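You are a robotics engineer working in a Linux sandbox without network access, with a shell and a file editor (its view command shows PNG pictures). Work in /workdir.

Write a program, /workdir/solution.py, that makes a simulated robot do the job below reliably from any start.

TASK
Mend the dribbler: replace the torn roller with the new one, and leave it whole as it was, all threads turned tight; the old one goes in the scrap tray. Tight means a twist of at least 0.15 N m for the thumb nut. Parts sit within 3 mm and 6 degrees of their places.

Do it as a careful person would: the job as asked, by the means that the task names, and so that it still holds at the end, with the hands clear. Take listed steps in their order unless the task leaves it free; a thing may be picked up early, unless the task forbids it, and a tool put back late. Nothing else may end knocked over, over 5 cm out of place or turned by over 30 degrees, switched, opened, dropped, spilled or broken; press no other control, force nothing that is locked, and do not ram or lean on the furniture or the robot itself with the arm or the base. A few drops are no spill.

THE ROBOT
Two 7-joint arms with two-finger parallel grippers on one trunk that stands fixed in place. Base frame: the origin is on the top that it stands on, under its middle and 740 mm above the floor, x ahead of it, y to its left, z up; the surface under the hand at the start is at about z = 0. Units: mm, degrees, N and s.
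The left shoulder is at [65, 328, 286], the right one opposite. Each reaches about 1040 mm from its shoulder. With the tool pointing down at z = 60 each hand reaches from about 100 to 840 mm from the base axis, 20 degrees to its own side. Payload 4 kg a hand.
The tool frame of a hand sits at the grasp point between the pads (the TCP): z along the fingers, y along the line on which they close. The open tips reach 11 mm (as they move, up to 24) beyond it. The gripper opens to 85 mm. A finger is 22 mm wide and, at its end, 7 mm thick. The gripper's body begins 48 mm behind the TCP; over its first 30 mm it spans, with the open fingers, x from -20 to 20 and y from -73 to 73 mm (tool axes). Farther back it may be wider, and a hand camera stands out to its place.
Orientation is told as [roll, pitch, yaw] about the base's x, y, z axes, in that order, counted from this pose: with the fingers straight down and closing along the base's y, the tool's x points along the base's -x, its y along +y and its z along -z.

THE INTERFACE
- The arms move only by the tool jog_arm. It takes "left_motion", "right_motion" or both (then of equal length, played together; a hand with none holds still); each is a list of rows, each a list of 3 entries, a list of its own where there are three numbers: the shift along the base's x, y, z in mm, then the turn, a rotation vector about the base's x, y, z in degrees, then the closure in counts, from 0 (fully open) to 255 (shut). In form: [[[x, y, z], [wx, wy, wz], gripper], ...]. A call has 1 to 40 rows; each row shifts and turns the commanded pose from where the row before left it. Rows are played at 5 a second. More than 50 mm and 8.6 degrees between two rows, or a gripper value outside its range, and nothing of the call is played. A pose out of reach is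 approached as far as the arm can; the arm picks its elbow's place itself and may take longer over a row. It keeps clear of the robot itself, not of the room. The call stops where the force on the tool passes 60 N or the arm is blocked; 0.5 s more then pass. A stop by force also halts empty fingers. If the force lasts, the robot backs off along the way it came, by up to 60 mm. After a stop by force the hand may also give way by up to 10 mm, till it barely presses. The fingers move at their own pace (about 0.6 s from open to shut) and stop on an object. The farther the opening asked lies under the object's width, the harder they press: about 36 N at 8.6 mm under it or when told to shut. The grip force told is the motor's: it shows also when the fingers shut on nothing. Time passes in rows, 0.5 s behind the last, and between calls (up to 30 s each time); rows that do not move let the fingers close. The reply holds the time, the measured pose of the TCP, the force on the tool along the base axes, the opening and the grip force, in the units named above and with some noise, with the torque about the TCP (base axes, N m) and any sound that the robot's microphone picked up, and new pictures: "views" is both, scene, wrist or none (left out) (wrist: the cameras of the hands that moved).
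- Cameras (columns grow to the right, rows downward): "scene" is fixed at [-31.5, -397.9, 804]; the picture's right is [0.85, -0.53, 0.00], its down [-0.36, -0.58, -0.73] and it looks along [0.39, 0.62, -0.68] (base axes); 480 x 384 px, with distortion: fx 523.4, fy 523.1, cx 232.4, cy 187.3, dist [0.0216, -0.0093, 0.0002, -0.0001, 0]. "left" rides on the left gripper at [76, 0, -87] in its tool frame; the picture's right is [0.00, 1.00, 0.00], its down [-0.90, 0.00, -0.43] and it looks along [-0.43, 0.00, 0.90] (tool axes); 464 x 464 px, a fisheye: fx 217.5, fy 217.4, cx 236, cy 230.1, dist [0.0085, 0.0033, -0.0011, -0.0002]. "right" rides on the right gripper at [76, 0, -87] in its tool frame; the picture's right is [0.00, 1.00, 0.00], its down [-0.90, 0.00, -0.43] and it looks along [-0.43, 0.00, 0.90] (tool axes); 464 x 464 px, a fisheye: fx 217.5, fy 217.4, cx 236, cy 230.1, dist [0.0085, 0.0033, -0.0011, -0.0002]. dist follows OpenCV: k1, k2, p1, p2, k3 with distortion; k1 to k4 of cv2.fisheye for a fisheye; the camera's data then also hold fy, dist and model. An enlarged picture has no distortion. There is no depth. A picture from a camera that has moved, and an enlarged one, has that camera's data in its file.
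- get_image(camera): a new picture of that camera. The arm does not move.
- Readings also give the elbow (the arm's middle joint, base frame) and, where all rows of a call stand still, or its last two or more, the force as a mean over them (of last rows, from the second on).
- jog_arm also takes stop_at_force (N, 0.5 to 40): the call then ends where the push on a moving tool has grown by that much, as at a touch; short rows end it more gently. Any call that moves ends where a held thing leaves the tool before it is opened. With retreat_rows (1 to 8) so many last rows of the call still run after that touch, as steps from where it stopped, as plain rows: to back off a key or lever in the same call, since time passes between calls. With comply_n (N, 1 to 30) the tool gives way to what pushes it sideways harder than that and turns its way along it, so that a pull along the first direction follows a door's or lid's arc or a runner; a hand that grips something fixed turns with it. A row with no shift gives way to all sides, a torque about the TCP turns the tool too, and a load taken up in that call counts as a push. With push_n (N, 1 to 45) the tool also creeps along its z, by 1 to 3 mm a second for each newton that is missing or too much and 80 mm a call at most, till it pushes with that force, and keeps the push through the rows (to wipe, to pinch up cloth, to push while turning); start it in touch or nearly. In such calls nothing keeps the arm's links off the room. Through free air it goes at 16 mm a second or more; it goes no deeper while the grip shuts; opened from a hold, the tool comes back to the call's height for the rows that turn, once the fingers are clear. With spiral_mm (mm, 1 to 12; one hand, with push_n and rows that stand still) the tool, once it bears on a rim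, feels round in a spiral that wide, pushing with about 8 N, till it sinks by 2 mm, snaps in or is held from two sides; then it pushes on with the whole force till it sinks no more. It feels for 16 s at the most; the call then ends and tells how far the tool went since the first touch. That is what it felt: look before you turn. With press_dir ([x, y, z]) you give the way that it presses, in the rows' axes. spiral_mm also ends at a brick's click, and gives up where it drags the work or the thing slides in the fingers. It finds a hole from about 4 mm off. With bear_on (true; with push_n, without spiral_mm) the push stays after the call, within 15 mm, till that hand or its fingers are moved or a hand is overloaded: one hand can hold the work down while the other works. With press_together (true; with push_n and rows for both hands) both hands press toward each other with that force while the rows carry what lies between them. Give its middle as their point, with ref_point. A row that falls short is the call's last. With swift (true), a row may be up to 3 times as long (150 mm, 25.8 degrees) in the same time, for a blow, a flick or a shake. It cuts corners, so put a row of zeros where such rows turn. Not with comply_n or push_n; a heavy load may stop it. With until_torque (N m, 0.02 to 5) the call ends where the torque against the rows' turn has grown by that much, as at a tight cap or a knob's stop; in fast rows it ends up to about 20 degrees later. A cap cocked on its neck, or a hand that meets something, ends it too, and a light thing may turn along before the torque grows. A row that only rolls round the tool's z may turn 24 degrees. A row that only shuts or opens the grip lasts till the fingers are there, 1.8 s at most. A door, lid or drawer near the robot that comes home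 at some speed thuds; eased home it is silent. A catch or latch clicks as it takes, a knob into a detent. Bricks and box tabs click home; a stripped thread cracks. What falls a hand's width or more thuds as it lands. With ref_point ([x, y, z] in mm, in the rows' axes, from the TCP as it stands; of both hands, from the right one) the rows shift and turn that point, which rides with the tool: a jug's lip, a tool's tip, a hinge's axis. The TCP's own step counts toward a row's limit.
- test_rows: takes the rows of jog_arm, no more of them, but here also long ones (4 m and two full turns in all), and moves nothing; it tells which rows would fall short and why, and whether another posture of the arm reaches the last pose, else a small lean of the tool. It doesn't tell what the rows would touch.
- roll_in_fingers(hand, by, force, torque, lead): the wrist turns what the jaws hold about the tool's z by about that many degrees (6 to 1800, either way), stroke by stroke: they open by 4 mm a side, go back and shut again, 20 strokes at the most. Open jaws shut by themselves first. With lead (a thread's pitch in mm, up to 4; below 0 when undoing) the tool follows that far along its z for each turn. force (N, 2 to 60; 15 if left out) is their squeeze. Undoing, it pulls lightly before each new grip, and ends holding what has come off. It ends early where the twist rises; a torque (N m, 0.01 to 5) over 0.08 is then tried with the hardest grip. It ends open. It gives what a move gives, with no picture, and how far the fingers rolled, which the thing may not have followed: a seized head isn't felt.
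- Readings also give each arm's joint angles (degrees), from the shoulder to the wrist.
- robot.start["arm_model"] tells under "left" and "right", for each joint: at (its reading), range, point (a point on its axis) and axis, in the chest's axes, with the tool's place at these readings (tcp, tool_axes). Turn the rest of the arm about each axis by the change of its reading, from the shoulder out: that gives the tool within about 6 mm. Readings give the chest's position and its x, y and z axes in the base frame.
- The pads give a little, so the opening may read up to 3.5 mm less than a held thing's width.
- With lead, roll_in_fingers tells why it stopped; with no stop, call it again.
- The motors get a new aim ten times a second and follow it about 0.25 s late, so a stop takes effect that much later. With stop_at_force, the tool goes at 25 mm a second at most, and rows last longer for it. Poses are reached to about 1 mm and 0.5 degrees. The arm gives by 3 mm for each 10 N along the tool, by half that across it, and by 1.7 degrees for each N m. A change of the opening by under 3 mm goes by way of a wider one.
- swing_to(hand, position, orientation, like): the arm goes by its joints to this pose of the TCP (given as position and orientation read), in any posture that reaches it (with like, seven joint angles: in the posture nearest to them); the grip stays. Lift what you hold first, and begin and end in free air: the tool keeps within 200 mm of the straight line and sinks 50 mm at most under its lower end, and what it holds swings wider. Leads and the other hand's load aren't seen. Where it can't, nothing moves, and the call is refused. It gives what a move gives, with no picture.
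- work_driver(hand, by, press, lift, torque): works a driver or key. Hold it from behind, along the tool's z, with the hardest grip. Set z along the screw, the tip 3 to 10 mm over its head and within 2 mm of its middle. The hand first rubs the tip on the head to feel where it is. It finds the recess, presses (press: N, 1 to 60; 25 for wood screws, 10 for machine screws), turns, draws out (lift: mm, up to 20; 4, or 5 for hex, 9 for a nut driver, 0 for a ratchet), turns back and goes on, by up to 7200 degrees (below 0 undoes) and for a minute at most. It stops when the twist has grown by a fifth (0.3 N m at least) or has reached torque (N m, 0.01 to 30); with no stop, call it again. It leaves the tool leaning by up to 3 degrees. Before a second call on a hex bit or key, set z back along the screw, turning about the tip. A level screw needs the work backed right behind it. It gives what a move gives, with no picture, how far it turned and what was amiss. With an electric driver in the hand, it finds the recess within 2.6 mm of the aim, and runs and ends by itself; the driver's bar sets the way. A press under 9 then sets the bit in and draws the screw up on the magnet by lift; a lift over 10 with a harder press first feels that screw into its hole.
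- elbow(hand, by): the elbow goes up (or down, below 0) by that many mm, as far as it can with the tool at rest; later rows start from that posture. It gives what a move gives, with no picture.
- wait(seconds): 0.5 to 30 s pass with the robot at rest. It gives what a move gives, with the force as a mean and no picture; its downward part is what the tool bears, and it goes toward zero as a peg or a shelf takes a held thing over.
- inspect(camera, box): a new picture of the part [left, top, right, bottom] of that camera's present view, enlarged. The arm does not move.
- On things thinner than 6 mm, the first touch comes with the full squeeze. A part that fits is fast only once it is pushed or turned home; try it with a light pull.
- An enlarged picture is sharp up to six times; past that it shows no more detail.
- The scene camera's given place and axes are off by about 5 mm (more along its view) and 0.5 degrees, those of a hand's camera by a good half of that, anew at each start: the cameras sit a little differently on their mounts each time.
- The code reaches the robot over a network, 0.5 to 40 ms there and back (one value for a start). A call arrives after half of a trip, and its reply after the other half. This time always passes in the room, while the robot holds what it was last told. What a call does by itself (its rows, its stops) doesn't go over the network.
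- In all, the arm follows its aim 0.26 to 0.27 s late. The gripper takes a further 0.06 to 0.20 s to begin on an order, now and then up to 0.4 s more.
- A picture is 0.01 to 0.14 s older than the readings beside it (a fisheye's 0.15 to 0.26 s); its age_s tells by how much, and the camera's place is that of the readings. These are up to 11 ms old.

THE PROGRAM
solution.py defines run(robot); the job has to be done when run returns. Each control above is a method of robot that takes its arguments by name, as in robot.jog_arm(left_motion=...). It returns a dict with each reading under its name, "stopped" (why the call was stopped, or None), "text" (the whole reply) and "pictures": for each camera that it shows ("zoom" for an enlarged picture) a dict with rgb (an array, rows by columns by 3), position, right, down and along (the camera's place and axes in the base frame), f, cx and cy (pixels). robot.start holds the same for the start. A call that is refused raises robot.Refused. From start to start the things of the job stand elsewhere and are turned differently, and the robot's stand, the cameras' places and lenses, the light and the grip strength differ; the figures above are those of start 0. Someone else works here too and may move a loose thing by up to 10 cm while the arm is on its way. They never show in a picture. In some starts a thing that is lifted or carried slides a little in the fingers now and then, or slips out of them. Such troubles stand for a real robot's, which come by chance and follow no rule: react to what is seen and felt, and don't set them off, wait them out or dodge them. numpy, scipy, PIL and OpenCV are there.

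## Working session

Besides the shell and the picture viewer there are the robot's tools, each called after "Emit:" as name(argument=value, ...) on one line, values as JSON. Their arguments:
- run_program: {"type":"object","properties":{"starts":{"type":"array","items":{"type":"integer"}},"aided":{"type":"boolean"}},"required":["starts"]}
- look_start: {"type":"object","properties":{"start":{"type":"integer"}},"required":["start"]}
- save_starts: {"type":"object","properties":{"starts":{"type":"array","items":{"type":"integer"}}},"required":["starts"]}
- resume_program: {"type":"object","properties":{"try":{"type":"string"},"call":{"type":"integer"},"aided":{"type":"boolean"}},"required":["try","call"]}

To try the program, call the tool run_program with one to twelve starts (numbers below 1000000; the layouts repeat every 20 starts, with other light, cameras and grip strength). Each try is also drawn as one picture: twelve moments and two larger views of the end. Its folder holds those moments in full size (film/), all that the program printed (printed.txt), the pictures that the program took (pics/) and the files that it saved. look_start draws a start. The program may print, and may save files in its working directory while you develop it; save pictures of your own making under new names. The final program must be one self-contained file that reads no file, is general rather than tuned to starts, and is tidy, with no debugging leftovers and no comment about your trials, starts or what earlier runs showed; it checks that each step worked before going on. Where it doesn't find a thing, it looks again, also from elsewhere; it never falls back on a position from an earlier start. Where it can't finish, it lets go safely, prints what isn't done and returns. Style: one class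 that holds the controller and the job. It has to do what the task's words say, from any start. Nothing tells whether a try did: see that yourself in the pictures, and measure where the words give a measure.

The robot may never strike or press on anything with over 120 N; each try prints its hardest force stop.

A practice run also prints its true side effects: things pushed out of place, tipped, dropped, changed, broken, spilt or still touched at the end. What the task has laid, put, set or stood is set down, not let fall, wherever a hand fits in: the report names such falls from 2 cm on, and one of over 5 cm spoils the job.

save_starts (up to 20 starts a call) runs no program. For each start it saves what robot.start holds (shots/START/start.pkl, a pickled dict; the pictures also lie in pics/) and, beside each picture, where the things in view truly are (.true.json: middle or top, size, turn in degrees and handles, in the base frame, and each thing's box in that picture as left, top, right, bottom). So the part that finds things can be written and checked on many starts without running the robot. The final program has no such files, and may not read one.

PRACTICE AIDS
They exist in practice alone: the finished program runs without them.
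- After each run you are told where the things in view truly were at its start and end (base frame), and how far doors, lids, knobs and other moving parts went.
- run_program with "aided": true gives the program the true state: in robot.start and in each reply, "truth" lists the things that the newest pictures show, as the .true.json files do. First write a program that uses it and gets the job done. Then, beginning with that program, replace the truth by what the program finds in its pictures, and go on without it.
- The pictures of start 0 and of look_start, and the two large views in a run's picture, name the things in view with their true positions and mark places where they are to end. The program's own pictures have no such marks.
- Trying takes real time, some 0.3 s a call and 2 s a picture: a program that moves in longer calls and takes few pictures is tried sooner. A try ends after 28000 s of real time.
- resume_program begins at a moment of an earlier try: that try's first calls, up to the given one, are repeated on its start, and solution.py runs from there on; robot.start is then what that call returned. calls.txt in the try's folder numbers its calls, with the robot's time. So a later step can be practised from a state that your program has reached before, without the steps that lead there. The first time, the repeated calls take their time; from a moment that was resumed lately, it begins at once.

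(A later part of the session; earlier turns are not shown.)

```bash
cd /workdir && n=$(grep -n "> screw_on 1" runs/013_start10/log.txt | head -1 | cut -d: -f1); sed -n "$((n+30)),\$p" runs/013_start10/log.txt | cut -c1-170 | sed 's/{.until_torque.: 0.15}/UT/' | head -120
```

```text
   #316 601 7r  [372.0, 145.2, 119.1] [-0.3, 0.0, -2.9] F [-0.7, -0.9, -0.5] M [0.0, 0.02, 0.0] w 23.5 j7 107.6 ez 575 
   > measure_load
    #317 inspect {'camera': 'right', 'box': [190, 220, 280, 310]}
       fit [ 1.    0.09 -1.5   0.   -0.08 -0.01] 0.75
    held [ 1.16  0.09 25.91] [ -0.25  -0.05 -30.16] world [370.84 145.21  93.19] [-0.01  0.1  27.26]
       TRUTH thumb nut [372.0, 54.0, 62.0] -122.0 0
       TRUTH thumb nut [370.0, 145.0, 100.0] -99.0 0
   #318 603 3r  [373.1, 145.3, 99.4] [-0.3, 0.0, -2.9] F [0.4, -0.2, -0.7] M [0.02, -0.03, 0.01] w 23.5 j7 107.3 ez 567 
   #319 605 12r {'stop_at_force': 3.0} [373.5, 146.0, 85.2] [-0.2, 0.0, -2.9] F [0.0, -0.1, 0.5] M [-0.01, -0.04, 0.01] w 23.5 j7 106.9 ez 560 stopped in row 11 (right ha
   #320 607 1r  [373.3, 145.8, 85.5] [-0.2, 0.0, -2.9] F [0.12, -0.23, -0.07] M [0.02, 0.0, 0.0] w 31.7 j7 106.9 ez 560 
  > straddle [372.06 145.99  55.  ] [ 0.    0.   -0.07] 5.0
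   #321 608 3r  [373.3, 145.2, 119.2] [-0.2, 0.0, -2.9] F [-0.8, -0.7, -0.1] M [0.03, -0.03, -0.02] w 31.7 j7 107.6 ez 572 
   #322 612 16r  [371.9, 146.0, 121.0] [-0.1, 0.0, -122.7] F [-0.6, 0.4, 0.2] M [0.0, -0.02, 0.02] w 31.2 j7 4.9 ez 588 
   #323 613 6r {'stop_at_force': 4} [371.7, 146.2, 94.6] [-0.1, -0.1, -122.7] F [0.6, -0.1, 0.7] M [-0.02, -0.01, -0.04] w 31.2 j7 5.1 ez 575 
  > start_thread [372.06 145.99  55.  ] [ 0.    0.   -0.07]
   #324 616 10r  [371.5, 145.8, 88.4] [0.3, 0.0, -2.3] F [-0.7, -0.1, -0.1] M [0.03, 0.05, 0.0] w 31.2 j7 81.3 ez 452 
   #325 617 1r  [371.4, 146.0, 88.4] [0.3, 0.0, -2.9] F [0.39, 0.49, -0.09] M [0.03, -0.01, -0.02] w 23.7 j7 80.8 ez 451 
   #326 621 13r UT [372.2, 145.5, 87.6] [-0.2, -0.1, 117.3] F [-1.1, -1.1, 4.4] M [0.01, 0.14, 0.01] w 23.7 j7 -87.7 ez 517 
   #327 623 4r  [372.1, 145.6, 87.6] [-0.2, 0.1, 117.4] F [2.21, 0.49, -6.09] M [-0.07, 0.03, -0.04] w 23.7 j7 -87.8 ez 518 
   #328 623 1r  [372.1, 145.6, 87.6] [-0.2, 0.0, 117.5] F [-0.7, -1.6, 3.5] M [-0.06, 0.04, 0.01] w 23.7 j7 -87.7 ez 516 
  #329 628 16r  [372.0, 146.0, 87.1] [0.2, 0.0, -2.7] F [0.6, -1.4, -0.3] M [0.01, 0.01, 0.03] w 31.6 j7 84.4 ez 482 
  #330 629 1r  [372.5, 145.8, 87.2] [0.2, 0.0, -2.6] F [-0.06, 0.16, 0.09] M [0.0, 0.01, 0.02] w 23.5 j7 84.5 ez 482 
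  #331 633 13r UT [371.9, 146.2, 86.6] [-0.2, -0.2, 117.5] F [-1.6, 0.6, 1.1] M [0.06, 0.12, -0.02] w 23.5 j7 -84.0 ez 497 
  #332 638 16r  [371.8, 146.0, 86.5] [0.3, 0.1, -2.7] F [0.1, 0.5, 1.0] M [0.02, -0.02, 0.02] w 31.9 j7 85.8 ez 491 
  #333 639 1r  [371.2, 145.8, 86.1] [0.3, 0.1, -2.6] F [0.18, 1.06, -0.14] M [-0.02, 0.01, 0.03] w 23.6 j7 85.8 ez 491 
  #334 643 13r UT [372.1, 145.4, 85.8] [-0.2, 0.0, 117.1] F [2.7, -0.9, -0.1] M [0.01, -0.01, -0.01] w 23.1 j7 -83.7 ez 490 
  #335 648 16r  [372.1, 145.9, 86.3] [0.0, 0.4, -2.6] F [-0.4, -0.8, 0.4] M [0.0, -0.02, 0.03] w 31.4 j7 88.7 ez 501 
  #336 649 1r  [372.5, 146.0, 86.7] [0.1, 0.4, -2.7] F [-0.13, 0.84, 0.1] M [0.03, 0.0, 0.03] w 23.2 j7 88.7 ez 501 
  #337 652 13r UT [372.1, 146.0, 85.8] [0.1, -0.3, 117.1] F [-0.5, -0.1, 0.5] M [0.09, -0.01, -0.03] w 23.2 j7 -83.4 ez 493 
  #338 657 16r  [372.4, 145.9, 85.4] [-0.3, 0.6, -2.8] F [0.3, -0.5, 0.1] M [0.01, 0.04, 0.0] w 31.6 j7 86.0 ez 481 
  #339 658 1r  [372.6, 146.0, 86.9] [-0.3, 0.6, -2.7] F [0.52, 0.5, 1.16] M [-0.01, 0.01, 0.0] w 23.4 j7 86.2 ez 486 
  #340 662 13r UT [372.0, 146.4, 85.8] [0.5, -0.2, 117.0] F [-0.5, -0.5, 2.9] M [0.1, -0.05, -0.01] w 23.4 j7 -84.3 ez 493 
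  #341 667 16r  [372.3, 145.9, 84.3] [-0.9, 0.7, -2.9] F [0.2, 0.3, 0.1] M [-0.03, 0.0, 0.0] w 31.3 j7 88.2 ez 498 
  #342 669 1r  [372.3, 146.3, 84.5] [-0.8, 0.6, -2.9] F [0.24, 0.61, 0.07] M [0.07, 0.02, 0.01] w 23.0 j7 88.1 ez 496 
  #343 672 13r UT [372.1, 146.4, 84.5] [0.8, 0.2, 117.0] F [2.3, 1.5, 0.6] M [0.14, -0.07, 0.03] w 23.0 j7 -85.9 ez 495 
  #344 677 16r  [371.0, 145.2, 84.1] [-1.9, 0.5, -2.6] F [-0.3, 0.2, 0.2] M [-0.01, -0.03, -0.02] w 31.1 j7 89.0 ez 498 
  #345 678 1r  [371.5, 146.5, 84.5] [-1.6, 0.4, -2.5] F [0.47, 2.14, -0.09] M [0.09, -0.04, 0.0] w 23.5 j7 89.1 ez 497 
  #346 682 13r UT [372.5, 146.1, 84.3] [1.0, 1.2, 117.2] F [3.6, 1.0, 0.1] M [0.08, -0.02, -0.03] w 23.5 j7 -86.1 ez 496 
  #347 687 16r  [371.7, 146.2, 84.5] [-3.2, -0.8, -2.7] F [-0.7, 0.4, -0.1] M [0.01, 0.01, 0.01] w 31.4 j7 87.4 ez 493 
  #348 688 1r  [371.8, 146.9, 84.6] [-3.0, -0.8, -2.6] F [0.51, 1.77, -0.19] M [0.04, -0.02, 0.0] w 23.7 j7 87.4 ez 493 
  #349 692 13r UT [371.8, 147.0, 84.1] [0.8, 3.3, 117.2] F [-0.7, 2.5, 0.0] M [0.07, 0.13, 0.01] w 23.5 j7 -87.4 ez 483 
  #350 697 16r  [372.4, 145.5, 83.5] [-3.9, -4.3, -2.6] F [0.3, -0.3, 0.2] M [0.04, 0.0, 0.0] w 31.1 j7 83.6 ez 490 
  #351 698 1r  [372.7, 147.2, 83.1] [-3.6, -4.3, -2.5] F [0.31, 2.49, -0.02] M [0.14, -0.03, -0.01] w 23.7 j7 83.7 ez 490 
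  #352 702 13r UT [370.3, 148.0, 82.8] [-1.5, 4.9, 117.3] F [-3.2, 1.9, 0.3] M [-0.02, 0.28, 0.06] w 23.0 j7 -87.5 ez 479 
  #353 707 16r  [372.0, 145.9, 82.9] [-2.3, -10.0, -2.1] F [-0.3, 0.0, 0.4] M [0.01, -0.02, 0.0] w 31.4 j7 79.8 ez 519 
  #354 708 1r  [372.6, 146.8, 82.7] [-2.2, -10.0, -2.2] F [0.07, 1.2, -0.24] M [0.08, -0.02, 0.0] w 23.4 j7 79.8 ez 519 
  #355 709 13r UT [372.2, 146.3, 82.4] [-0.5, -10.0, -12.9] F [-0.3, 0.7, 0.8] M [0.22, -0.07, -0.16] w 23.4 j7 72.6 ez 535 stopped in row 3 (right ha
  > bears_twist [372.06 145.99  55.  ] [ 0.    0.   -0.07]
   #356 712 9r  [372.2, 146.4, 82.9] [9.6, 5.9, -81.3] F [-0.6, -0.2, -0.3] M [-0.02, 0.01, -0.04] w 30.8 j7 41.2 ez 598 
   #357 713 1r  [368.9, 145.5, 82.5] [9.1, 5.8, -81.2] F [-2.62, -1.37, 0.95] M [-0.05, 0.16, 0.08] w 24.8 j7 41.4 ez 599 
   #358 714 2r  [369.0, 145.6, 82.6] [8.7, 6.3, -83.6] F [-3.5, -1.7, -0.3] M [-0.19, 0.31, 0.25] w 24.8 j7 39.6 ez 600 
   #359 715 2r  [369.1, 145.7, 82.6] [8.3, 6.6, -86.7] F [-3.4, -2.1, 0.3] M [-0.13, 0.32, 0.19] w 24.8 j7 37.2 ez 600 
   #360 716 2r  [369.4, 146.0, 82.8] [7.9, 7.1, -89.7] F [-3.2, -1.4, 1.1] M [-0.07, 0.46, 0.16] w 24.8 j7 34.9 ez 599 
   #361 717 2r  [369.6, 146.1, 83.0] [7.4, 7.4, -92.7] F [-4.1, -0.4, 1.7] M [-0.05, 0.34, 0.18] w 24.8 j7 32.7 ez 598 
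   #362 718 2r  [369.7, 146.0, 83.1] [7.0, 8.1, -95.9] F [-3.0, -0.6, 1.9] M [-0.09, 0.31, 0.16] w 24.8 j7 30.3 ez 600 
   #363 719 2r  [369.9, 146.2, 83.2] [6.6, 8.3, -98.6] F [-3.2, 0.1, 0.8] M [-0.04, 0.32, 0.04] w 24.8 j7 28.1 ez 598 
   #364 720 2r  [369.8, 146.6, 83.2] [6.3, 9.1, -102.0] F [-3.6, -0.2, 2.0] M [0.01, 0.3, 0.02] w 24.8 j7 25.5 ez 596 
   #365 721 2r  [370.0, 146.5, 83.2] [5.9, 9.5, -104.7] F [-2.9, 1.6, 0.4] M [0.05, 0.35, 0.01] w 24.1 j7 23.4 ez 597 
   #366 722 2r  [370.1, 146.2, 83.2] [5.3, 9.7, -107.9] F [-1.9, -0.6, 2.0] M [0.01, 0.38, 0.22] w 24.1 j7 21.0 ez 601 
   #367 723 2r  [370.3, 146.5, 83.2] [4.9, 10.0, -110.5] F [-4.1, -1.5, 3.4] M [-0.03, 0.27, 0.17] w 24.1 j7 19.0 ez 596 
   #368 724 2r  [370.4, 146.2, 83.3] [4.3, 10.1, -113.8] F [-2.1, -1.4, 2.9] M [0.05, 0.32, 0.2] w 24.1 j7 16.5 ez 595 
   #369 725 2r  [370.4, 146.0, 83.2] [4.1, 10.5, -116.6] F [-1.9, -1.4, 2.3] M [-0.04, 0.22, 0.23] w 24.1 j7 14.0 ez 596 
   #370 726 2r  [370.8, 146.2, 83.4] [3.2, 10.9, -120.0] F [-2.6, 0.1, 1.6] M [0.05, 0.17, 0.31] w 24.1 j7 11.8 ez 596 
   = True
  > nut_is_down [372.06 145.99  55.  ] [ 0.    0.   -0.07]
   #371 727 1r  [371.6, 145.6, 82.0] [3.7, 10.7, -120.5] F [-0.41, -0.14, 0.13] M [0.01, -0.02, 0.01] w 31.1 j7 10.9 ez 596 
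   #372 728 3r  [372.1, 145.7, 102.5] [3.7, 10.8, -120.5] F [-0.6, -0.1, -0.6] M [0.03, 0.02, -0.01] w 31.1 j7 10.4 ez 605 
   #373 729 1r  [372.1, 145.7, 102.4] [3.7, 10.8, -120.5] F [0.15, -0.1, -0.07] M [-0.03, -0.01, 0.03] w 0.0 j7 10.4 ez 605 
   #374 731 10r {'stop_at_force': 3.0} [372.1, 145.7, 94.7] [3.7, 10.7, -120.5] F [-0.8, -0.1, 0.4] M [-0.04, 0.03, -0.02] w 0.0 j7 10.5 ez 603 stopped in row 8 (right ha
   #375 732 3r  [372.7, 145.5, 117.5] [3.7, 10.8, -120.5] F [-0.5, 0.5, 0.0] M [0.0, 0.01, -0.02] w 0.0 j7 10.0 ez 614 
   = False
  > unscrew [372.06 145.99  55.  ] [ 0.    0.   -0.07]
   > straddle [372.06 145.99  55.  ] [ 0.    0.   -0.07] 0
    #376 734 3r  [372.0, 146.4, 120.3] [0.1, 0.1, -122.5] F [0.9, 0.4, 0.0] M [0.02, -0.01, 0.02] w 30.6 j7 9.6 ez 583 
    #377 736 7r {'stop_at_force': 4} [371.8, 146.4, 89.6] [0.1, 0.1, -122.5] F [-0.1, 0.9, -0.2] M [-0.02, 0.03, -0.01] w 30.6 j7 9.9 ez 571 
   #378 739 10r  [371.3, 146.1, 82.1] [-0.1, 0.1, 117.4] F [0.7, -0.4, 0.0] M [-0.03, -0.01, 0.01] w 30.6 j7 -84.5 ez 497 
   #379 740 1r  [371.8, 146.2, 82.3] [-0.1, 0.0, 117.5] F [0.95, 0.82, 0.28] M [-0.06, 0.06, 0.04] w 23.9 j7 -84.5 ez 498 
   #380 744 13r  [372.2, 145.9, 82.3] [0.0, 0.0, -2.6] F [0.7, -2.6, 1.4] M [-0.03, 0.04, 0.04] w 23.4 j7 85.2 ez 485 
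   #381 748 16r  [372.5, 145.2, 82.1] [-0.1, 0.0, 117.3] F [0.4, 0.1, -0.8] M [0.0, 0.01, 0.01] w 31.3 j7 -83.1 ez 491 
   #382 750 1r  [372.4, 145.1, 82.1] [-0.1, 0.0, 117.4] F [-0.31, -0.2, 0.0] M [-0.05, 0.03, 0.0] w 23.2 j7 -83.1 ez 491 
   #383 754 13r  [371.3, 146.1, 82.6] [0.1, 0.1, -2.2] F [-3.9, 0.3, 0.3] M [0.02, 0.01, -0.02] w 23.2 j7 88.0 ez 498 
   #384 758 16r  [372.0, 146.6, 83.5] [-0.1, 0.3, 117.6] F [0.7, 0.6, 0.2] M [0.0, -0.01, 0.0] w 31.2 j7 -85.3 ez 502 
   #385 760 1r  [371.8, 146.5, 83.6] [0.0, 0.3, 117.6] F [-0.46, -0.33, 0.31] M [-0.05, 0.02, 0.0] w 23.1 j7 -85.3 ez 502 
   #386 764 13r  [372.3, 145.9, 83.9] [0.0, -0.1, -2.3] F [0.2, -2.9, 0.7] M [0.01, 0.05, 0.04] w 23.1 j7 85.1 ez 484 
   #387 768 16r  [371.6, 144.7, 84.1] [0.1, 0.4, 117.0] F [0.7, 0.6, 0.1] M [-0.02, 0.0, 0.0] w 31.1 j7 -87.3 ez 508 
   #388 770 1r  [372.3, 145.6, 84.0] [0.2, 0.4, 117.0] F [0.93, 0.89, -0.22] M [-0.04, 0.08, -0.02] w 23.4 j7 -87.5 ez 511 
   #389 774 13r  [371.4, 146.1, 84.4] [-0.1, 0.0, -2.5] F [-2.6, -0.7, 1.1] M [0.1, 0.06, 0.04] w 23.4 j7 84.9 ez 481 
   #390 778 16r  [372.4, 146.3, 84.9] [0.2, 0.2, 117.2] F [0.2, -0.6, -0.8] M [-0.02, -0.01, 0.0] w 31.3 j7 -84.3 ez 495 
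   #391 780 1r  [372.2, 146.0, 84.6] [0.3, 0.2, 117.2] F [-0.58, -0.73, 0.45] M [-0.02, 0.07, -0.03] w 23.0 j7 -84.3 ez 491 
   #392 784 13r  [371.8, 146.2, 84.9] [-0.2, 0.0, -2.6] F [-1.5, 0.2, 0.5] M [-0.04, 0.01, -0.04] w 23.0 j7 84.8 ez 479 
   #393 788 16r  [372.3, 147.0, 85.0] [0.8, 0.4, 117.1] F [0.7, -0.8, -0.4] M [0.01, -0.03, 0.0] w 31.4 j7 -85.0 ez 494 
   #394 790 1r  [371.9, 146.7, 85.0] [0.9, 0.4, 117.2] F [-0.85, -0.45, 0.38] M [-0.01, 0.04, 0.0] w 23.0 j7 -85.0 ez 494 
   #395 793 13r  [372.4, 146.1, 85.4] [-0.4, 0.4, -2.7] F [-1.5, -0.9, 1.7] M [-0.01, -0.02, 0.04] w 23.0 j7 86.2 ez 486 
   #396 798 16r  [372.3, 146.4, 85.3] [1.4, -0.4, 117.2] F [0.7, 0.1, 0.2] M [-0.02, 0.0, -0.03] w 31.3 j7 -87.5 ez 509 
   #397 799 1r  [372.3, 146.6, 85.4] [1.4, -0.4, 117.2] F [-0.28, -0.22, 0.4] M [-0.01, 0.02, -0.06] w 23.0 j7 -87.6 ez 509 
   #398 803 13r  [373.1, 146.0, 85.8] [-0.5, 1.0, -2.7] F [2.8, 1.2, 0.1] M [0.04, -0.13, 0.01] w 23.0 j7 87.0 ez 483 
   #399 808 16r  [372.1, 145.5, 85.5] [1.6, -1.7, 117.1] F [0.3, -0.4, 0.6] M [-0.02, 0.03, -0.03] w 31.2 j7 -85.1 ez 506 
   #400 809 1r  [372.6, 145.9, 85.5] [1.4, -1.7, 117.1] F [1.01, 0.79, 0.02] M [0.09, -0.07, -0.01] w 23.5 j7 -85.1 ez 509 
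   #401 813 13r  [373.0, 145.9, 85.9] [0.2, 2.2, -2.7] F [3.3, -1.5, -0.1] M [-0.11, -0.06, 0.04] w 23.5 j7 87.4 ez 480 
   #402 814 4r  [373.0, 145.9, 85.9] [0.2, 2.2, -2.8] F [3.65, 0.62, -8.3] M [-0.04, -0.1, 0.01] w 23.5 j7 87.5 ez 480 
   #403 815 1r  [373.0, 145.9, 85.9] [0.2, 2.2, -2.8] F [2.5, -2.4, -0.3] M [-0.1, -0.03, 0.01] w 23.5 j7 87.5 ez 480 
   #404 820 16r  [371.5, 145.0, 86.6] [1.1, -4.0, 117.0] F [0.6, -0.1, 0.4] M [-0.02, 0.0, -0.01] w 30.9 j7 -82.0 ez 510 
   #405 821 1r  [372.2, 146.1, 87.3] [0.9, -4.0, 117.0] F [1.92, 0.64, -0.55] M [0.0, -0.08, 0.01] w 22.9 j7 -82.1 ez 510 
   #406 825 13r  [373.8, 145.1, 87.0] [2.1, 2.7, -2.7] F [-0.5, -4.0, 0.3] M [-0.38, 0.04, 0.0] w 22.9 j7 85.5 ez 468 
   #407 826 4r  [373.8, 145.1, 87.0] [2.1, 2.6, -2.8] F [2.35, -1.73, -7.36] M [-0.33, -0.04, -0.01] w 22.9 j7 85.4 ez 469 
   #408 827 1r  [373.8, 145.1, 87.0] [2.2, 2.6, -2.8] F [0.2, -4.2, 0.2] M [-0.35, 0.03, -0.02] w 22.9 j7 85.4 ez 469 
   #409 832 16r  [372.0, 145.6, 87.3] [-1.7, -6.5, 117.1] F [0.5, -0.1, -0.2] M [0.0, -0.01, 0.0] w 31.4 j7 -79.2 ez 526 
   #410 833 1r  [371.6, 145.4, 87.4] [-1.6, -6.5, 117.1] F [-0.61, -0.29, 0.29] M [-0.03, 0.11, -0.06] w 23.1 j7 -79.2 ez 527 
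   #411 837 13r  [374.0, 143.6, 87.4] [6.2, 2.0, -2.8] F [-0.6, -7.0, 1.2] M [-0.28, 0.04, 0.0] w 23.1 j7 88.2 ez 507 
   #412 838 4r  [373.6, 143.9, 89.8] [6.3, 1.7, -2.7] F [-0.98, -5.67, -2.04] M [-0.15, -0.01, 0.03] w 23.1 j7 88.1 ez 509 
   #413 839 1r  [373.9, 143.8, 89.3] [6.4, 1.6, -2.7] F [0.2, -5.9, 1.2] M [-0.16, -0.03, -0.01] w 23.1 j7 87.9 ez 513 
   #414 845 16r  [372.1, 146.3, 86.7] [-8.4, -8.8, 117.6] F [-0.5, -0.2, -0.8] M [0.01, 0.01, 0.01] w 31.4 j7 -74.1 ez 549 
   #415 846 1r  [369.6, 145.0, 86.3] [-7.9, -8.8, 117.5] F [-2.36, -2.06, 0.34] M [-0.06, 0.09, 0.02] w 25.0 j7 -74.3 ez 549 
   #416 850 13r  [372.5, 142.2, 85.7] [11.0, -2.7, -3.5] F [-0.2, -6.6, 0.8] M [-0.31, 0.14, -0.02] w 23.5 j7 85.5 ez 550 
   #417 851 4r  [372.3, 142.2, 87.7] [11.1, -2.8, -3.5] F [0.28, -3.79, -6.3] M [-0.17, 0.02, 0.02] w 23.5 j7 85.6 ez 552 
   #418 852 1r  [371.9, 142.2, 87.1] [11.2, -2.9, -3.5] F [-1.0, -8.4, 2.8] M [-0.24, 0.03, 0.0] w 23.5 j7 85.3 ez 551 
   #419 857 17r  [369.6, 144.6, 86.8] [-19.4, -5.7, 116.7] F [-4.7, -1.9, -0.4] M [-0.03, 0.11, 0.0] w 32.2 j7 -83.2 ez 590 
   #420 858 1r  [367.1, 143.4, 84.8] [-19.1, -6.0, 116.9] F [-7.53, -3.69, 0.07] M [-0.08, 0.17, -0.01] w 24.8 j7 -82.6 ez 590 
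   #421 862 13r  [365.4, 141.5, 85.4] [14.3, -13.3, -5.9] F [-10.0, -8.9, 1.6] M [-0.22, 0.26, -0.03] w 23.0 j7 80.6 ez 610 
   #422 864 4r  [365.1, 141.5, 86.5] [14.2, -13.2, -5.8] F [-9.77, -6.84, -4.29] M [-0.19, 0.27, 0.02] w 23.0 j7 81.0 ez 609 
```

```bash
cd /workdir && ls && wc -l main.py dev.py && sed -n 1,420p main.py
```

```text
base.py
build.sh
dev.py
ed.py
ld.py
m.png
main.py
main_v1.py
mont.py
mounts.pkl
pics
runs
shots
solution.py
start0
t1.py
t10.py
t11.py
t2.py
t3.py
t4.py
t5.py
t6.py
t7.py
t8.py
t9.py
tr.py
tw1.py
v1.py
vis0.py
 1123 main.py
   80 dev.py
 1203 total
"""Mend the dribbler: swap the torn roller for the new one and close it up again.

One hand does the work and finds everything with its own camera. Lengths are in mm, angles in
degrees, and poses are 4 x 4 matrices in the base frame.
"""
from types import SimpleNamespace

import cv2
import numpy as np
from numpy.linalg import inv, norm
from scipy import ndimage
from scipy.spatial.transform import Rotation


# ---------------------------------------------------------------- geometry

def turn(vector):
    return Rotation.from_rotvec(vector, degrees=True).as_matrix()


def turn_vector(axes):
    return Rotation.from_matrix(axes).as_rotvec(degrees=True)


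def frame(place=(0, 0, 0), axes=np.eye(3)):
    pose = np.eye(4)
    pose[:3, :3], pose[:3, 3] = axes, place
    return pose


def level(x=0., y=0., z=0., yaw=0.):
    return frame((x, y, z), turn([0, 0, yaw]))


def apply(pose, points):
    return np.asarray(points, float) @ pose[:3, :3].T + pose[:3, 3]


def heading(pose):
    """Direction of the pose's x axis about the vertical."""
    return np.degrees(np.arctan2(pose[1, 0], pose[0, 0]))


def wrap(angle):
    return (angle + 180) % 360 - 180


def gap(a, b):
    """Level distance between two poses."""
    return norm(a[:2, 3] - b[:2, 3])


def nudged(pose, change, axes=np.eye(3)):
    """The pose shifted by change[:3] and turned in place by change[3:], both along the axes."""
    return frame(pose[:3, 3] + axes @ change[:3], turn(axes @ change[3:]) @ pose[:3, :3])


def unrolled(pose, up):
    """The pose turned about its own x axis till its z axis is as near to up as it gets."""
    side = np.cross(up, pose[:3, 0])
    side /= norm(side)
    return frame(pose[:3, 3], np.column_stack([pose[:3, 0], side, np.cross(pose[:3, 0], side)]))


def box(x0, x1, y0, y1, z0, z1):
    return np.array([[x, y, z] for x in (x0, x1) for y in (y0, y1) for z in (z0, z1)], float)


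def ring(radius, z):
    angle = np.radians(np.arange(0, 360, 12))
    return np.column_stack([radius * np.cos(angle), radius * np.sin(angle), np.full(len(angle), z)])


# ---------------------------------------------------------------- the hand and the dribbler

DOWN = frame(axes=np.diag([-1., 1., -1.]))      # the tool with its fingers straight down
UP = np.array([0., 0., 1.])
STILL = [0., 0., 0.]
SHUT, WIDE = 0., 85.
TIP = 23.3                                      # how far the fingertips reach beyond the TCP
NUT_OPENING = 31.                               # round a nut on its stud; any wider meets the bridge's block
SWING = 120.                                    # a stroke at a nut takes the wrist this far either way


def finger_points(opening, side, back):
    """Points in one finger and its links, in the tool frame, up to `back` behind the TCP."""
    behind = np.arange(-TIP, back, 3.2)
    knots = [-TIP, -17.2, -17, 25, 48, 75]
    half = np.interp(behind, knots, [11, 11, 11, 14, 20, 38])
    thick = np.interp(behind, knots, [7.5, 7.5, 13.5, 32, 50, 54])
    return np.array([[x * w, side * (opening / 2 + y * t), -z]
                     for z, w, t in zip(behind, half, thick)
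                     for x in np.linspace(-1, 1, 7) for y in np.linspace(0, 1, 5)])


def hand_points(opening):
    camera_body = [[x, y, -68] for x in range(20, 101, 8) for y in range(-24, 25, 8)]
    return np.vstack([finger_points(opening, 1, 75), finger_points(opening, -1, 75), camera_body, ring(80, -130)])


# The dribbler's frame lies on the table under the bridge's middle, with x towards the studs.
PLATE = box(-55, 45, -80, 80, 0, 8)
CHEEKS = [box(-25, 24, 40, 52, 0, 46), box(-25, 24, -52, -40, 0, 46)]
STUDS = [box(9, 15, 43, 49, 0, 68), box(9, 15, -49, -43, 0, 68)]
DRIVE = [box(-5, 11, -28, 13, 0, 32), box(-9, 15, -38, -24, 0, 36)]
BODY = [PLATE, *CHEEKS, *STUDS, *DRIVE]
COVER = [box(-23, 23, -54, 54, 0, 55), box(-13, 10, -15, 15, 0, 71)]       # the bridge in its place
ROLLER_SEAT = level(-11, 0, 40, -90)            # a roller's x axis points to its gear
BRIDGE_SEAT = level(z=46)
NUT_SEATS = [level(12, -46, 55), level(12, 46, 55)]
THREAD_RISE = 5.                                # a nut's height over its seat where the thread begins
STROKE_RISE = .8 * SWING / 180                  # from the thread's pitch
TIGHT = 0.23                                    # N m, with a margin over the 0.15 asked for
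RUBBER = (-36.5, 30.5)                          # the ends of the rubber along a roller
TRAY = np.array([[x * 80, y * 50, z] for x, y in ((1, .8), (.87, 1)) for x in (x, -x) for y in (y, -y) for z in (0, 30)])
LEAFLET_SLOPE, LEAFLET_DEPTH = 265 / 193, 200.


# ---------------------------------------------------------------- colours

def chroma(rgb, tint=(0., 0.)):
    """Red and blue against green, as logarithms counted from the table's tint, and lightness."""
    logs = np.log(np.asarray(rgb, np.float32) + 8)
    return SimpleNamespace(r=logs[..., 0] - logs[..., 1] - tint[0],
                           b=logs[..., 2] - logs[..., 1] - tint[1], light=logs.max(-1), green=logs[..., 1])


def table_tint(picture):
    c = chroma(picture['rgb'][60:250, 100:360])
    table = (c.r < -.04) & (c.b < -.12) & (c.light > 4)
    return np.median(c.r[table]), np.median(c.b[table])


def ramp(value, low, high):
    return np.clip((value - low) / (high - low), 0, 1)


def not_table(c):
    return ramp(np.hypot(c.r, c.b), .04, .24)


def warm(c):
    return ramp(c.r, .05, .32)


def wooden(c):
    return (c.r > .2) & (c.r < .65) & (c.b > -.4) & (c.b < 0)


def pale(c):
    return (abs(c.r - .23) < .15) & (abs(c.b - .2) < .2)


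def blue(c):
    return ramp(c.b - c.r, 0, .6)


def red(c):
    return ramp(c.r, .6, 1) * ramp(c.b, -.4, -.15)


def orange(c):
    return ramp(c.r, .38, .72) * ramp(-c.b, .15, .45) * ramp(c.r + .5 * c.b, .05, .3)


def brass(c):
    return ramp(-c.b, .3, .55) * ramp(c.r + .5 * c.b, .3, .15)


def gleaming_brass(c):
    return np.maximum(brass(c), ramp(c.green, 5.3, 5.48) * not_table(c) * ramp(c.r, .45, .33))


def grey(c):
    return ramp(np.hypot(c.r - .23, c.b - .22), .27, .1)


def dark(c):
    return -(c.light + c.b) / .5


# ---------------------------------------------------------------- pictures

def camera(picture, pose, tint):
    return SimpleNamespace(
        rgb=picture['rgb'].astype(np.float32), pose=pose, tint=tint, hidden=None,
        f=np.array([picture['f'], picture.get('fy', picture['f'])]),
        centre=np.array([picture['cx'], picture['cy']]),
        dist=picture['dist'] if picture.get('model') == 'fisheye' else None)


def given_pose(picture):
    axes = np.column_stack([picture[name] for name in ('right', 'down', 'along')])
    return frame(picture['position'], Rotation.from_matrix(axes).as_matrix())


def project(cam, points):
    q = (np.asarray(points, float) - cam.pose[:3, 3]) @ cam.pose[:3, :3]
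    if cam.dist is None:
        return q[..., :2] / np.maximum(q[..., 2:], 1) * cam.f + cam.centre
    radius = np.hypot(q[..., 0], q[..., 1]) + 1e-9
    angle = np.arctan2(radius, q[..., 2])
    bent = angle * np.polyval([*cam.dist[::-1], 1], angle ** 2)
    return q[..., :2] * (bent / radius)[..., None] * cam.f + cam.centre


def sample(image, px):
    px = np.asarray(px, np.float32)
    return cv2.remap(image, px[..., 0], px[..., 1], cv2.INTER_LINEAR)


def colours(cam, points):
    """The chroma that the picture shows at a list of points."""
    return chroma(sample(cam.rgb, project(cam, points)[None])[0], cam.tint)


def visible(cam, px):
    return sample(cam.hidden, px) + (sample(np.ones_like(cam.hidden), px) == 0) == 0


def fill_hull(mask, px):
    cv2.fillConvexPoly(mask, cv2.convexHull(np.round(px).astype(np.int32)), 1)
    return mask


# ---------------------------------------------------------------- fitting outlines

def convex_outline(corners, colour, keep=None):
    def rim(cam, pose):
        px = project(cam, apply(pose, corners)).astype(np.float32)
        return corners[cv2.convexHull(px, returnPoints=False).ravel()]
    return SimpleNamespace(rim=rim, colour=colour, keep=keep)


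def rubber_rim(cam, pose):
    """The border of a roller's rubber as the camera sees it; the gear hides one end face."""
    eye = apply(inv(pose), cam.pose[:3, 3])
    half = np.arccos(9 / np.hypot(eye[1], eye[2]))
    plain_end = 2 * np.pi - half if eye[0] < RUBBER[0] else -half
    angle = np.arctan2(eye[2], eye[1]) + np.r_[np.linspace(-half, half, 16), np.linspace(half, plain_end, 16)]
    return np.column_stack([np.repeat(RUBBER[::-1], 16), 9 * np.cos(angle), 9 * np.sin(angle)])


PLATE_OUTLINE = convex_outline(PLATE, warm)
BRIDGE_OUTLINE = convex_outline(box(-22.9, 22.9, -53.9, 53.9, 6, 9), blue,
                                keep=lambda p: (p[:, 2] > 8.9) | (abs(p[:, 1]) < 32))
NEW_RUBBER_OUTLINE = SimpleNamespace(rim=rubber_rim, colour=orange, keep=None)
TORN_RUBBER_OUTLINE = SimpleNamespace(rim=rubber_rim, colour=grey, keep=None)
NUT_OUTLINE = convex_outline(np.vstack([ring(11.7, 4), ring(11.7, 14)]), gleaming_brass)
TRAY_OUTLINE = convex_outline(TRAY, red)
BORE_OUTLINE = convex_outline(ring(2.9, 14), dark)


def trace(cam, pose, outline, reach):
    """Seeks the outline's edge within `reach` pixels of where the pose puts it.

    Gives the points of the outline that were matched, their normals and matches in the picture,
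    and how many points were in view.
    """
    rim = outline.rim(cam, pose)
    px = project(cam, apply(pose, rim))
    side = np.roll(px, -1, 0) - px
    length = norm(side, axis=1)
    ends = np.cumsum(length)
    along = np.arange(1.5, ends[-1], 3)
    k = np.searchsorted(ends, along)
    points = rim[k] + (np.roll(rim, -1, 0) - rim)[k] * (1 - (ends[k] - along) / length[k])[:, None]
    outward = np.sign(np.sum(px[:, 0] * side[:, 1] - px[:, 1] * side[:, 0]))
    normals = outward * side[k, ::-1] * [1, -1] / length[k, None]
    px = project(cam, apply(pose, points))

    offsets = np.arange(-reach - 3, reach + 3.1, .5)
    rays = px[:, None] + normals[:, None] * offsets[:, None]
    rgb = sample(cam.rgb, rays)
    score = outline.colour(chroma(rgb, cam.tint))
    fall = score[:, 4:-6] - score[:, 6:-4] + .5 * (score[:, :-10] - score[:, 10:])
    best = np.argmax(fall[:, 1:-1] - .1 * abs(offsets[6:-6]) / reach, 1) + 6
    window = np.arange(len(px))[:, None], best[:, None] + np.arange(-6, 7)
    rgb, score = rgb[window], score[window]
    inner, outer = rgb[:, :2].mean(1), rgb[:, -2:].mean(1)
    contrast = np.maximum(np.sum((inner - outer) ** 2, 1), 1)
    share = np.einsum('nkc,nc->nk', rgb[:, 2:-2] - outer[:, None], inner - outer) / contrast[:, None]
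    matches = px + normals * (offsets[best] - 2.25 + .5 * np.clip(share, 0, 1).sum(1))[:, None]

    shown = visible(cam, px[None])[0] & (outline.keep(points) if outline.keep else True)
    good = shown & visible(cam, rays[window]).all(1) & (score[:, :2].mean(1) - score[:, -2:].mean(1) > .45)
    return points[good], normals[good], matches[good], shown.sum()


def fit(scene, spread, reaches=(24, 12, 6, 3)):
    """Finds the numbers x that lay scene(x), a list of (camera, pose, outline), on the pictures.

    spread tells how far each number may be from zero. Also gives the share of the edges that fit.
    """
    x, stiffness = np.zeros(len(spread)), 1 / np.square(spread)
    for reach in reaches:
        traced = [trace(*item, reach) for item in scene(x)]

        def misses(trial):
            return np.concatenate([np.sum((project(cam, apply(pose, points)) - matches) * normals, 1)
                                   for (cam, pose, _), (points, normals, matches, _) in zip(scene(trial), traced)])

        for scale in (reach, reach / 2, reach / 4, reach / 4):
            miss = misses(x)
            slope = np.column_stack([(misses(x + step) - miss) * 100 for step in np.eye(len(x)) / 100])
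            weighted = slope.T / (1 + (miss / scale) ** 2)
            x = x - np.linalg.solve(weighted @ slope + np.diag(stiffness), weighted @ miss + stiffness * x)
    return x, np.sum(abs(misses(x)) < 2) / max(sum(item[3] for item in traced), 20)


def fit_pose(cams, guess, outlines, spread, axes=np.eye(3), reaches=(32, 16, 8, 4, 3)):
    def scene(change):
        pose = nudged(guess, change, axes)
        return [(cam, pose, outline) for cam in cams for outline in outlines]

    change, quality = fit(scene, spread, reaches)
    return nudged(guess, change, axes), quality


def gear_ahead(cam, roller):
    """Whether the gear is at that end of the rubber to which the roller's x axis points."""
    eye = apply(inv(roller), cam.pose[:3, 3])
    angle = np.arctan2(eye[2], eye[1]) + np.linspace(-1.1, 1.1, 15)
    band = np.array([[s, 8.5 * np.cos(a), 8.5 * np.sin(a)] for s in (2, 3.5, 5) for a in angle])
    ahead = colours(cam, apply(roller, band + [RUBBER[1], 0, 0]))
    behind = colours(cam, apply(roller, band * [-1, 1, 1] + [RUBBER[0], 0, 0]))
    return brass(ahead).mean() >= brass(behind).mean()


def holes_ahead(cam, bridge, x):
    """Whether the blue is broken, by holes or nuts, on the side to which the x axis points."""
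    spots = np.vstack([ring(r, 9) + [x, y, 0] for r in (.7, 1.8) for y in (-46, 46)])
    ahead, behind = (colours(cam, apply(bridge, spots * [side, 1, 1])) for side in (1, -1))
    return np.mean(blue(ahead) * np.exp(ahead.light)) < np.mean(blue(behind) * np.exp(behind.light))


# ---------------------------------------------------------------- the table from above

CELL = 2.
GRID = np.stack(np.meshgrid(np.arange(0, 820, CELL), np.arange(-680, 680, CELL), [0.], indexing='ij'), -1)[:, :, 0]


def cells(points):
    index = np.round((points[..., :2] - GRID[0, 0, :2]) / CELL).astype(int)
    return tuple(np.clip(index[..., k], 0, GRID.shape[k] - 1) for k in (0, 1))


def footprint(points):
    return fill_hull(np.zeros(GRID.shape[:2], np.uint8), np.column_stack(cells(points)[::-1])) > 0


def shadow(view, points):
    """The cells that a convex thing covers in a view from above, with a small rim."""
    dropped = view.eye + (points - view.eye) * (view.eye[2] / (view.eye[2] - points[:, 2:]))
    return ndimage.binary_dilation(footprint(dropped), iterations=2)


def from_above(cam, laden=False):
    """Lays a fisheye picture on the table, and tells what stands on the table from what does not."""
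    px = project(cam, GRID)
    off = px - cam.centre
    seen = (off[..., 1] < 20) & (norm(off, axis=-1) < 238) & (abs(off) < 224).all(-1)
    if laden:
        seen &= (off[..., 1] < -75) | (abs(off[..., 0]) > 115)
    c = chroma(sample(cam.rgb, px), cam.tint)
    bare = seen & (not_table(c) < .5) & (c.light > 3.4)
    labels, _ = ndimage.label(ndimage.binary_opening(seen & (bare | ~pale(c))))
    mostly_table = np.flatnonzero(np.bincount(labels[bare & (labels > 0)], minlength=1) > 1500)
    table = ndimage.binary_fill_holes(np.isin(labels, mostly_table))
    return SimpleNamespace(cam=cam, eye=cam.pose[:3, 3], c=c, seen=seen, table=table, bare=bare & table)


def patches(view, mask, z, lengths, widths):
    """The level poses, x along the length, of the patches of this size, taken to be at height z."""
    found = []
    for border in cv2.findContours((mask & view.table).astype(np.uint8), cv2.RETR_LIST, cv2.CHAIN_APPROX_NONE)[0]:
        spots = view.eye + (GRID[border[:, 0, 1], border[:, 0, 0]] - view.eye) * (1 - z / view.eye[2])
        (x, y), (length, width), yaw = cv2.minAreaRect(spots[:, :2].astype(np.float32))
        if length < width:
            length, width, yaw = width, length, yaw + 90
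        outer = cv2.contourArea(border, oriented=True) < 0
        if outer and lengths[0] < length + CELL < lengths[1] and widths[0] < width + CELL < widths[1]:
            found.append(level(x, y, z, yaw))
    return found


def spot_dribbler(view):
    """The dribbler is a blue bar on a wooden plate with table round it, unlike its printed likeness."""
    for bar in patches(view, blue(view.c) > .6, 55, (88, 125), (36, 62)):
        pose = level(*bar[:2, 3], 0, heading(bar) + 90)
        if not holes_ahead(view.cam, pose @ BRIDGE_SEAT, 15):
            pose = pose @ level(yaw=180)
        plate = footprint(apply(pose, PLATE))
        around = footprint(apply(pose, box(-80, 70, -105, 105, 0, 0))) & ~plate
        if wooden(view.c)[plate].mean() > .2 and view.bare[around].mean() > .3:
            return pose
    return None


def spot_leaflet(view, near):
    """The footprint of the leaning leaflet, from the longest straight border of the table nearby."""
    border = GRID[view.table & ndimage.binary_dilation(view.seen & ~view.table)][:, :2] - near[:2, 3]
    close = border[norm(border, axis=1) < 300]
    votes = np.array([np.histogram(close @ level(yaw=yaw)[:2, 0], np.arange(40, 305, 5))[0] for yaw in range(360)])
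    yaw, depth = np.unravel_index(votes.argmax(), votes.shape)
    if votes.max() < 35:
        return None
    pose = level(*near[:2, 3], 0, yaw) @ level(42.5 + 5 * depth)
    local = apply(inv(pose), np.column_stack([border + near[:2, 3], np.zeros(len(border))]))
    along = np.sort(local[abs(local[:, 0]) < 6, 1])
    run = max(np.split(along, np.flatnonzero(np.diff(along) > 110) + 1), key=len)
    return SimpleNamespace(pose=pose, span=(run[0] - 6, run[-1] + 6))


# ---------------------------------------------------------------- the loose parts

def part(name, outlines, bounds, **measures):
    """width: between the pads; opening: to take it; hold: the TCP's height over its origin;
    rest: its origin's height over what it lies on; room: the bare table that it needs round it."""
    return SimpleNamespace(name=name, outlines=outlines, bounds=bounds, **measures)
```

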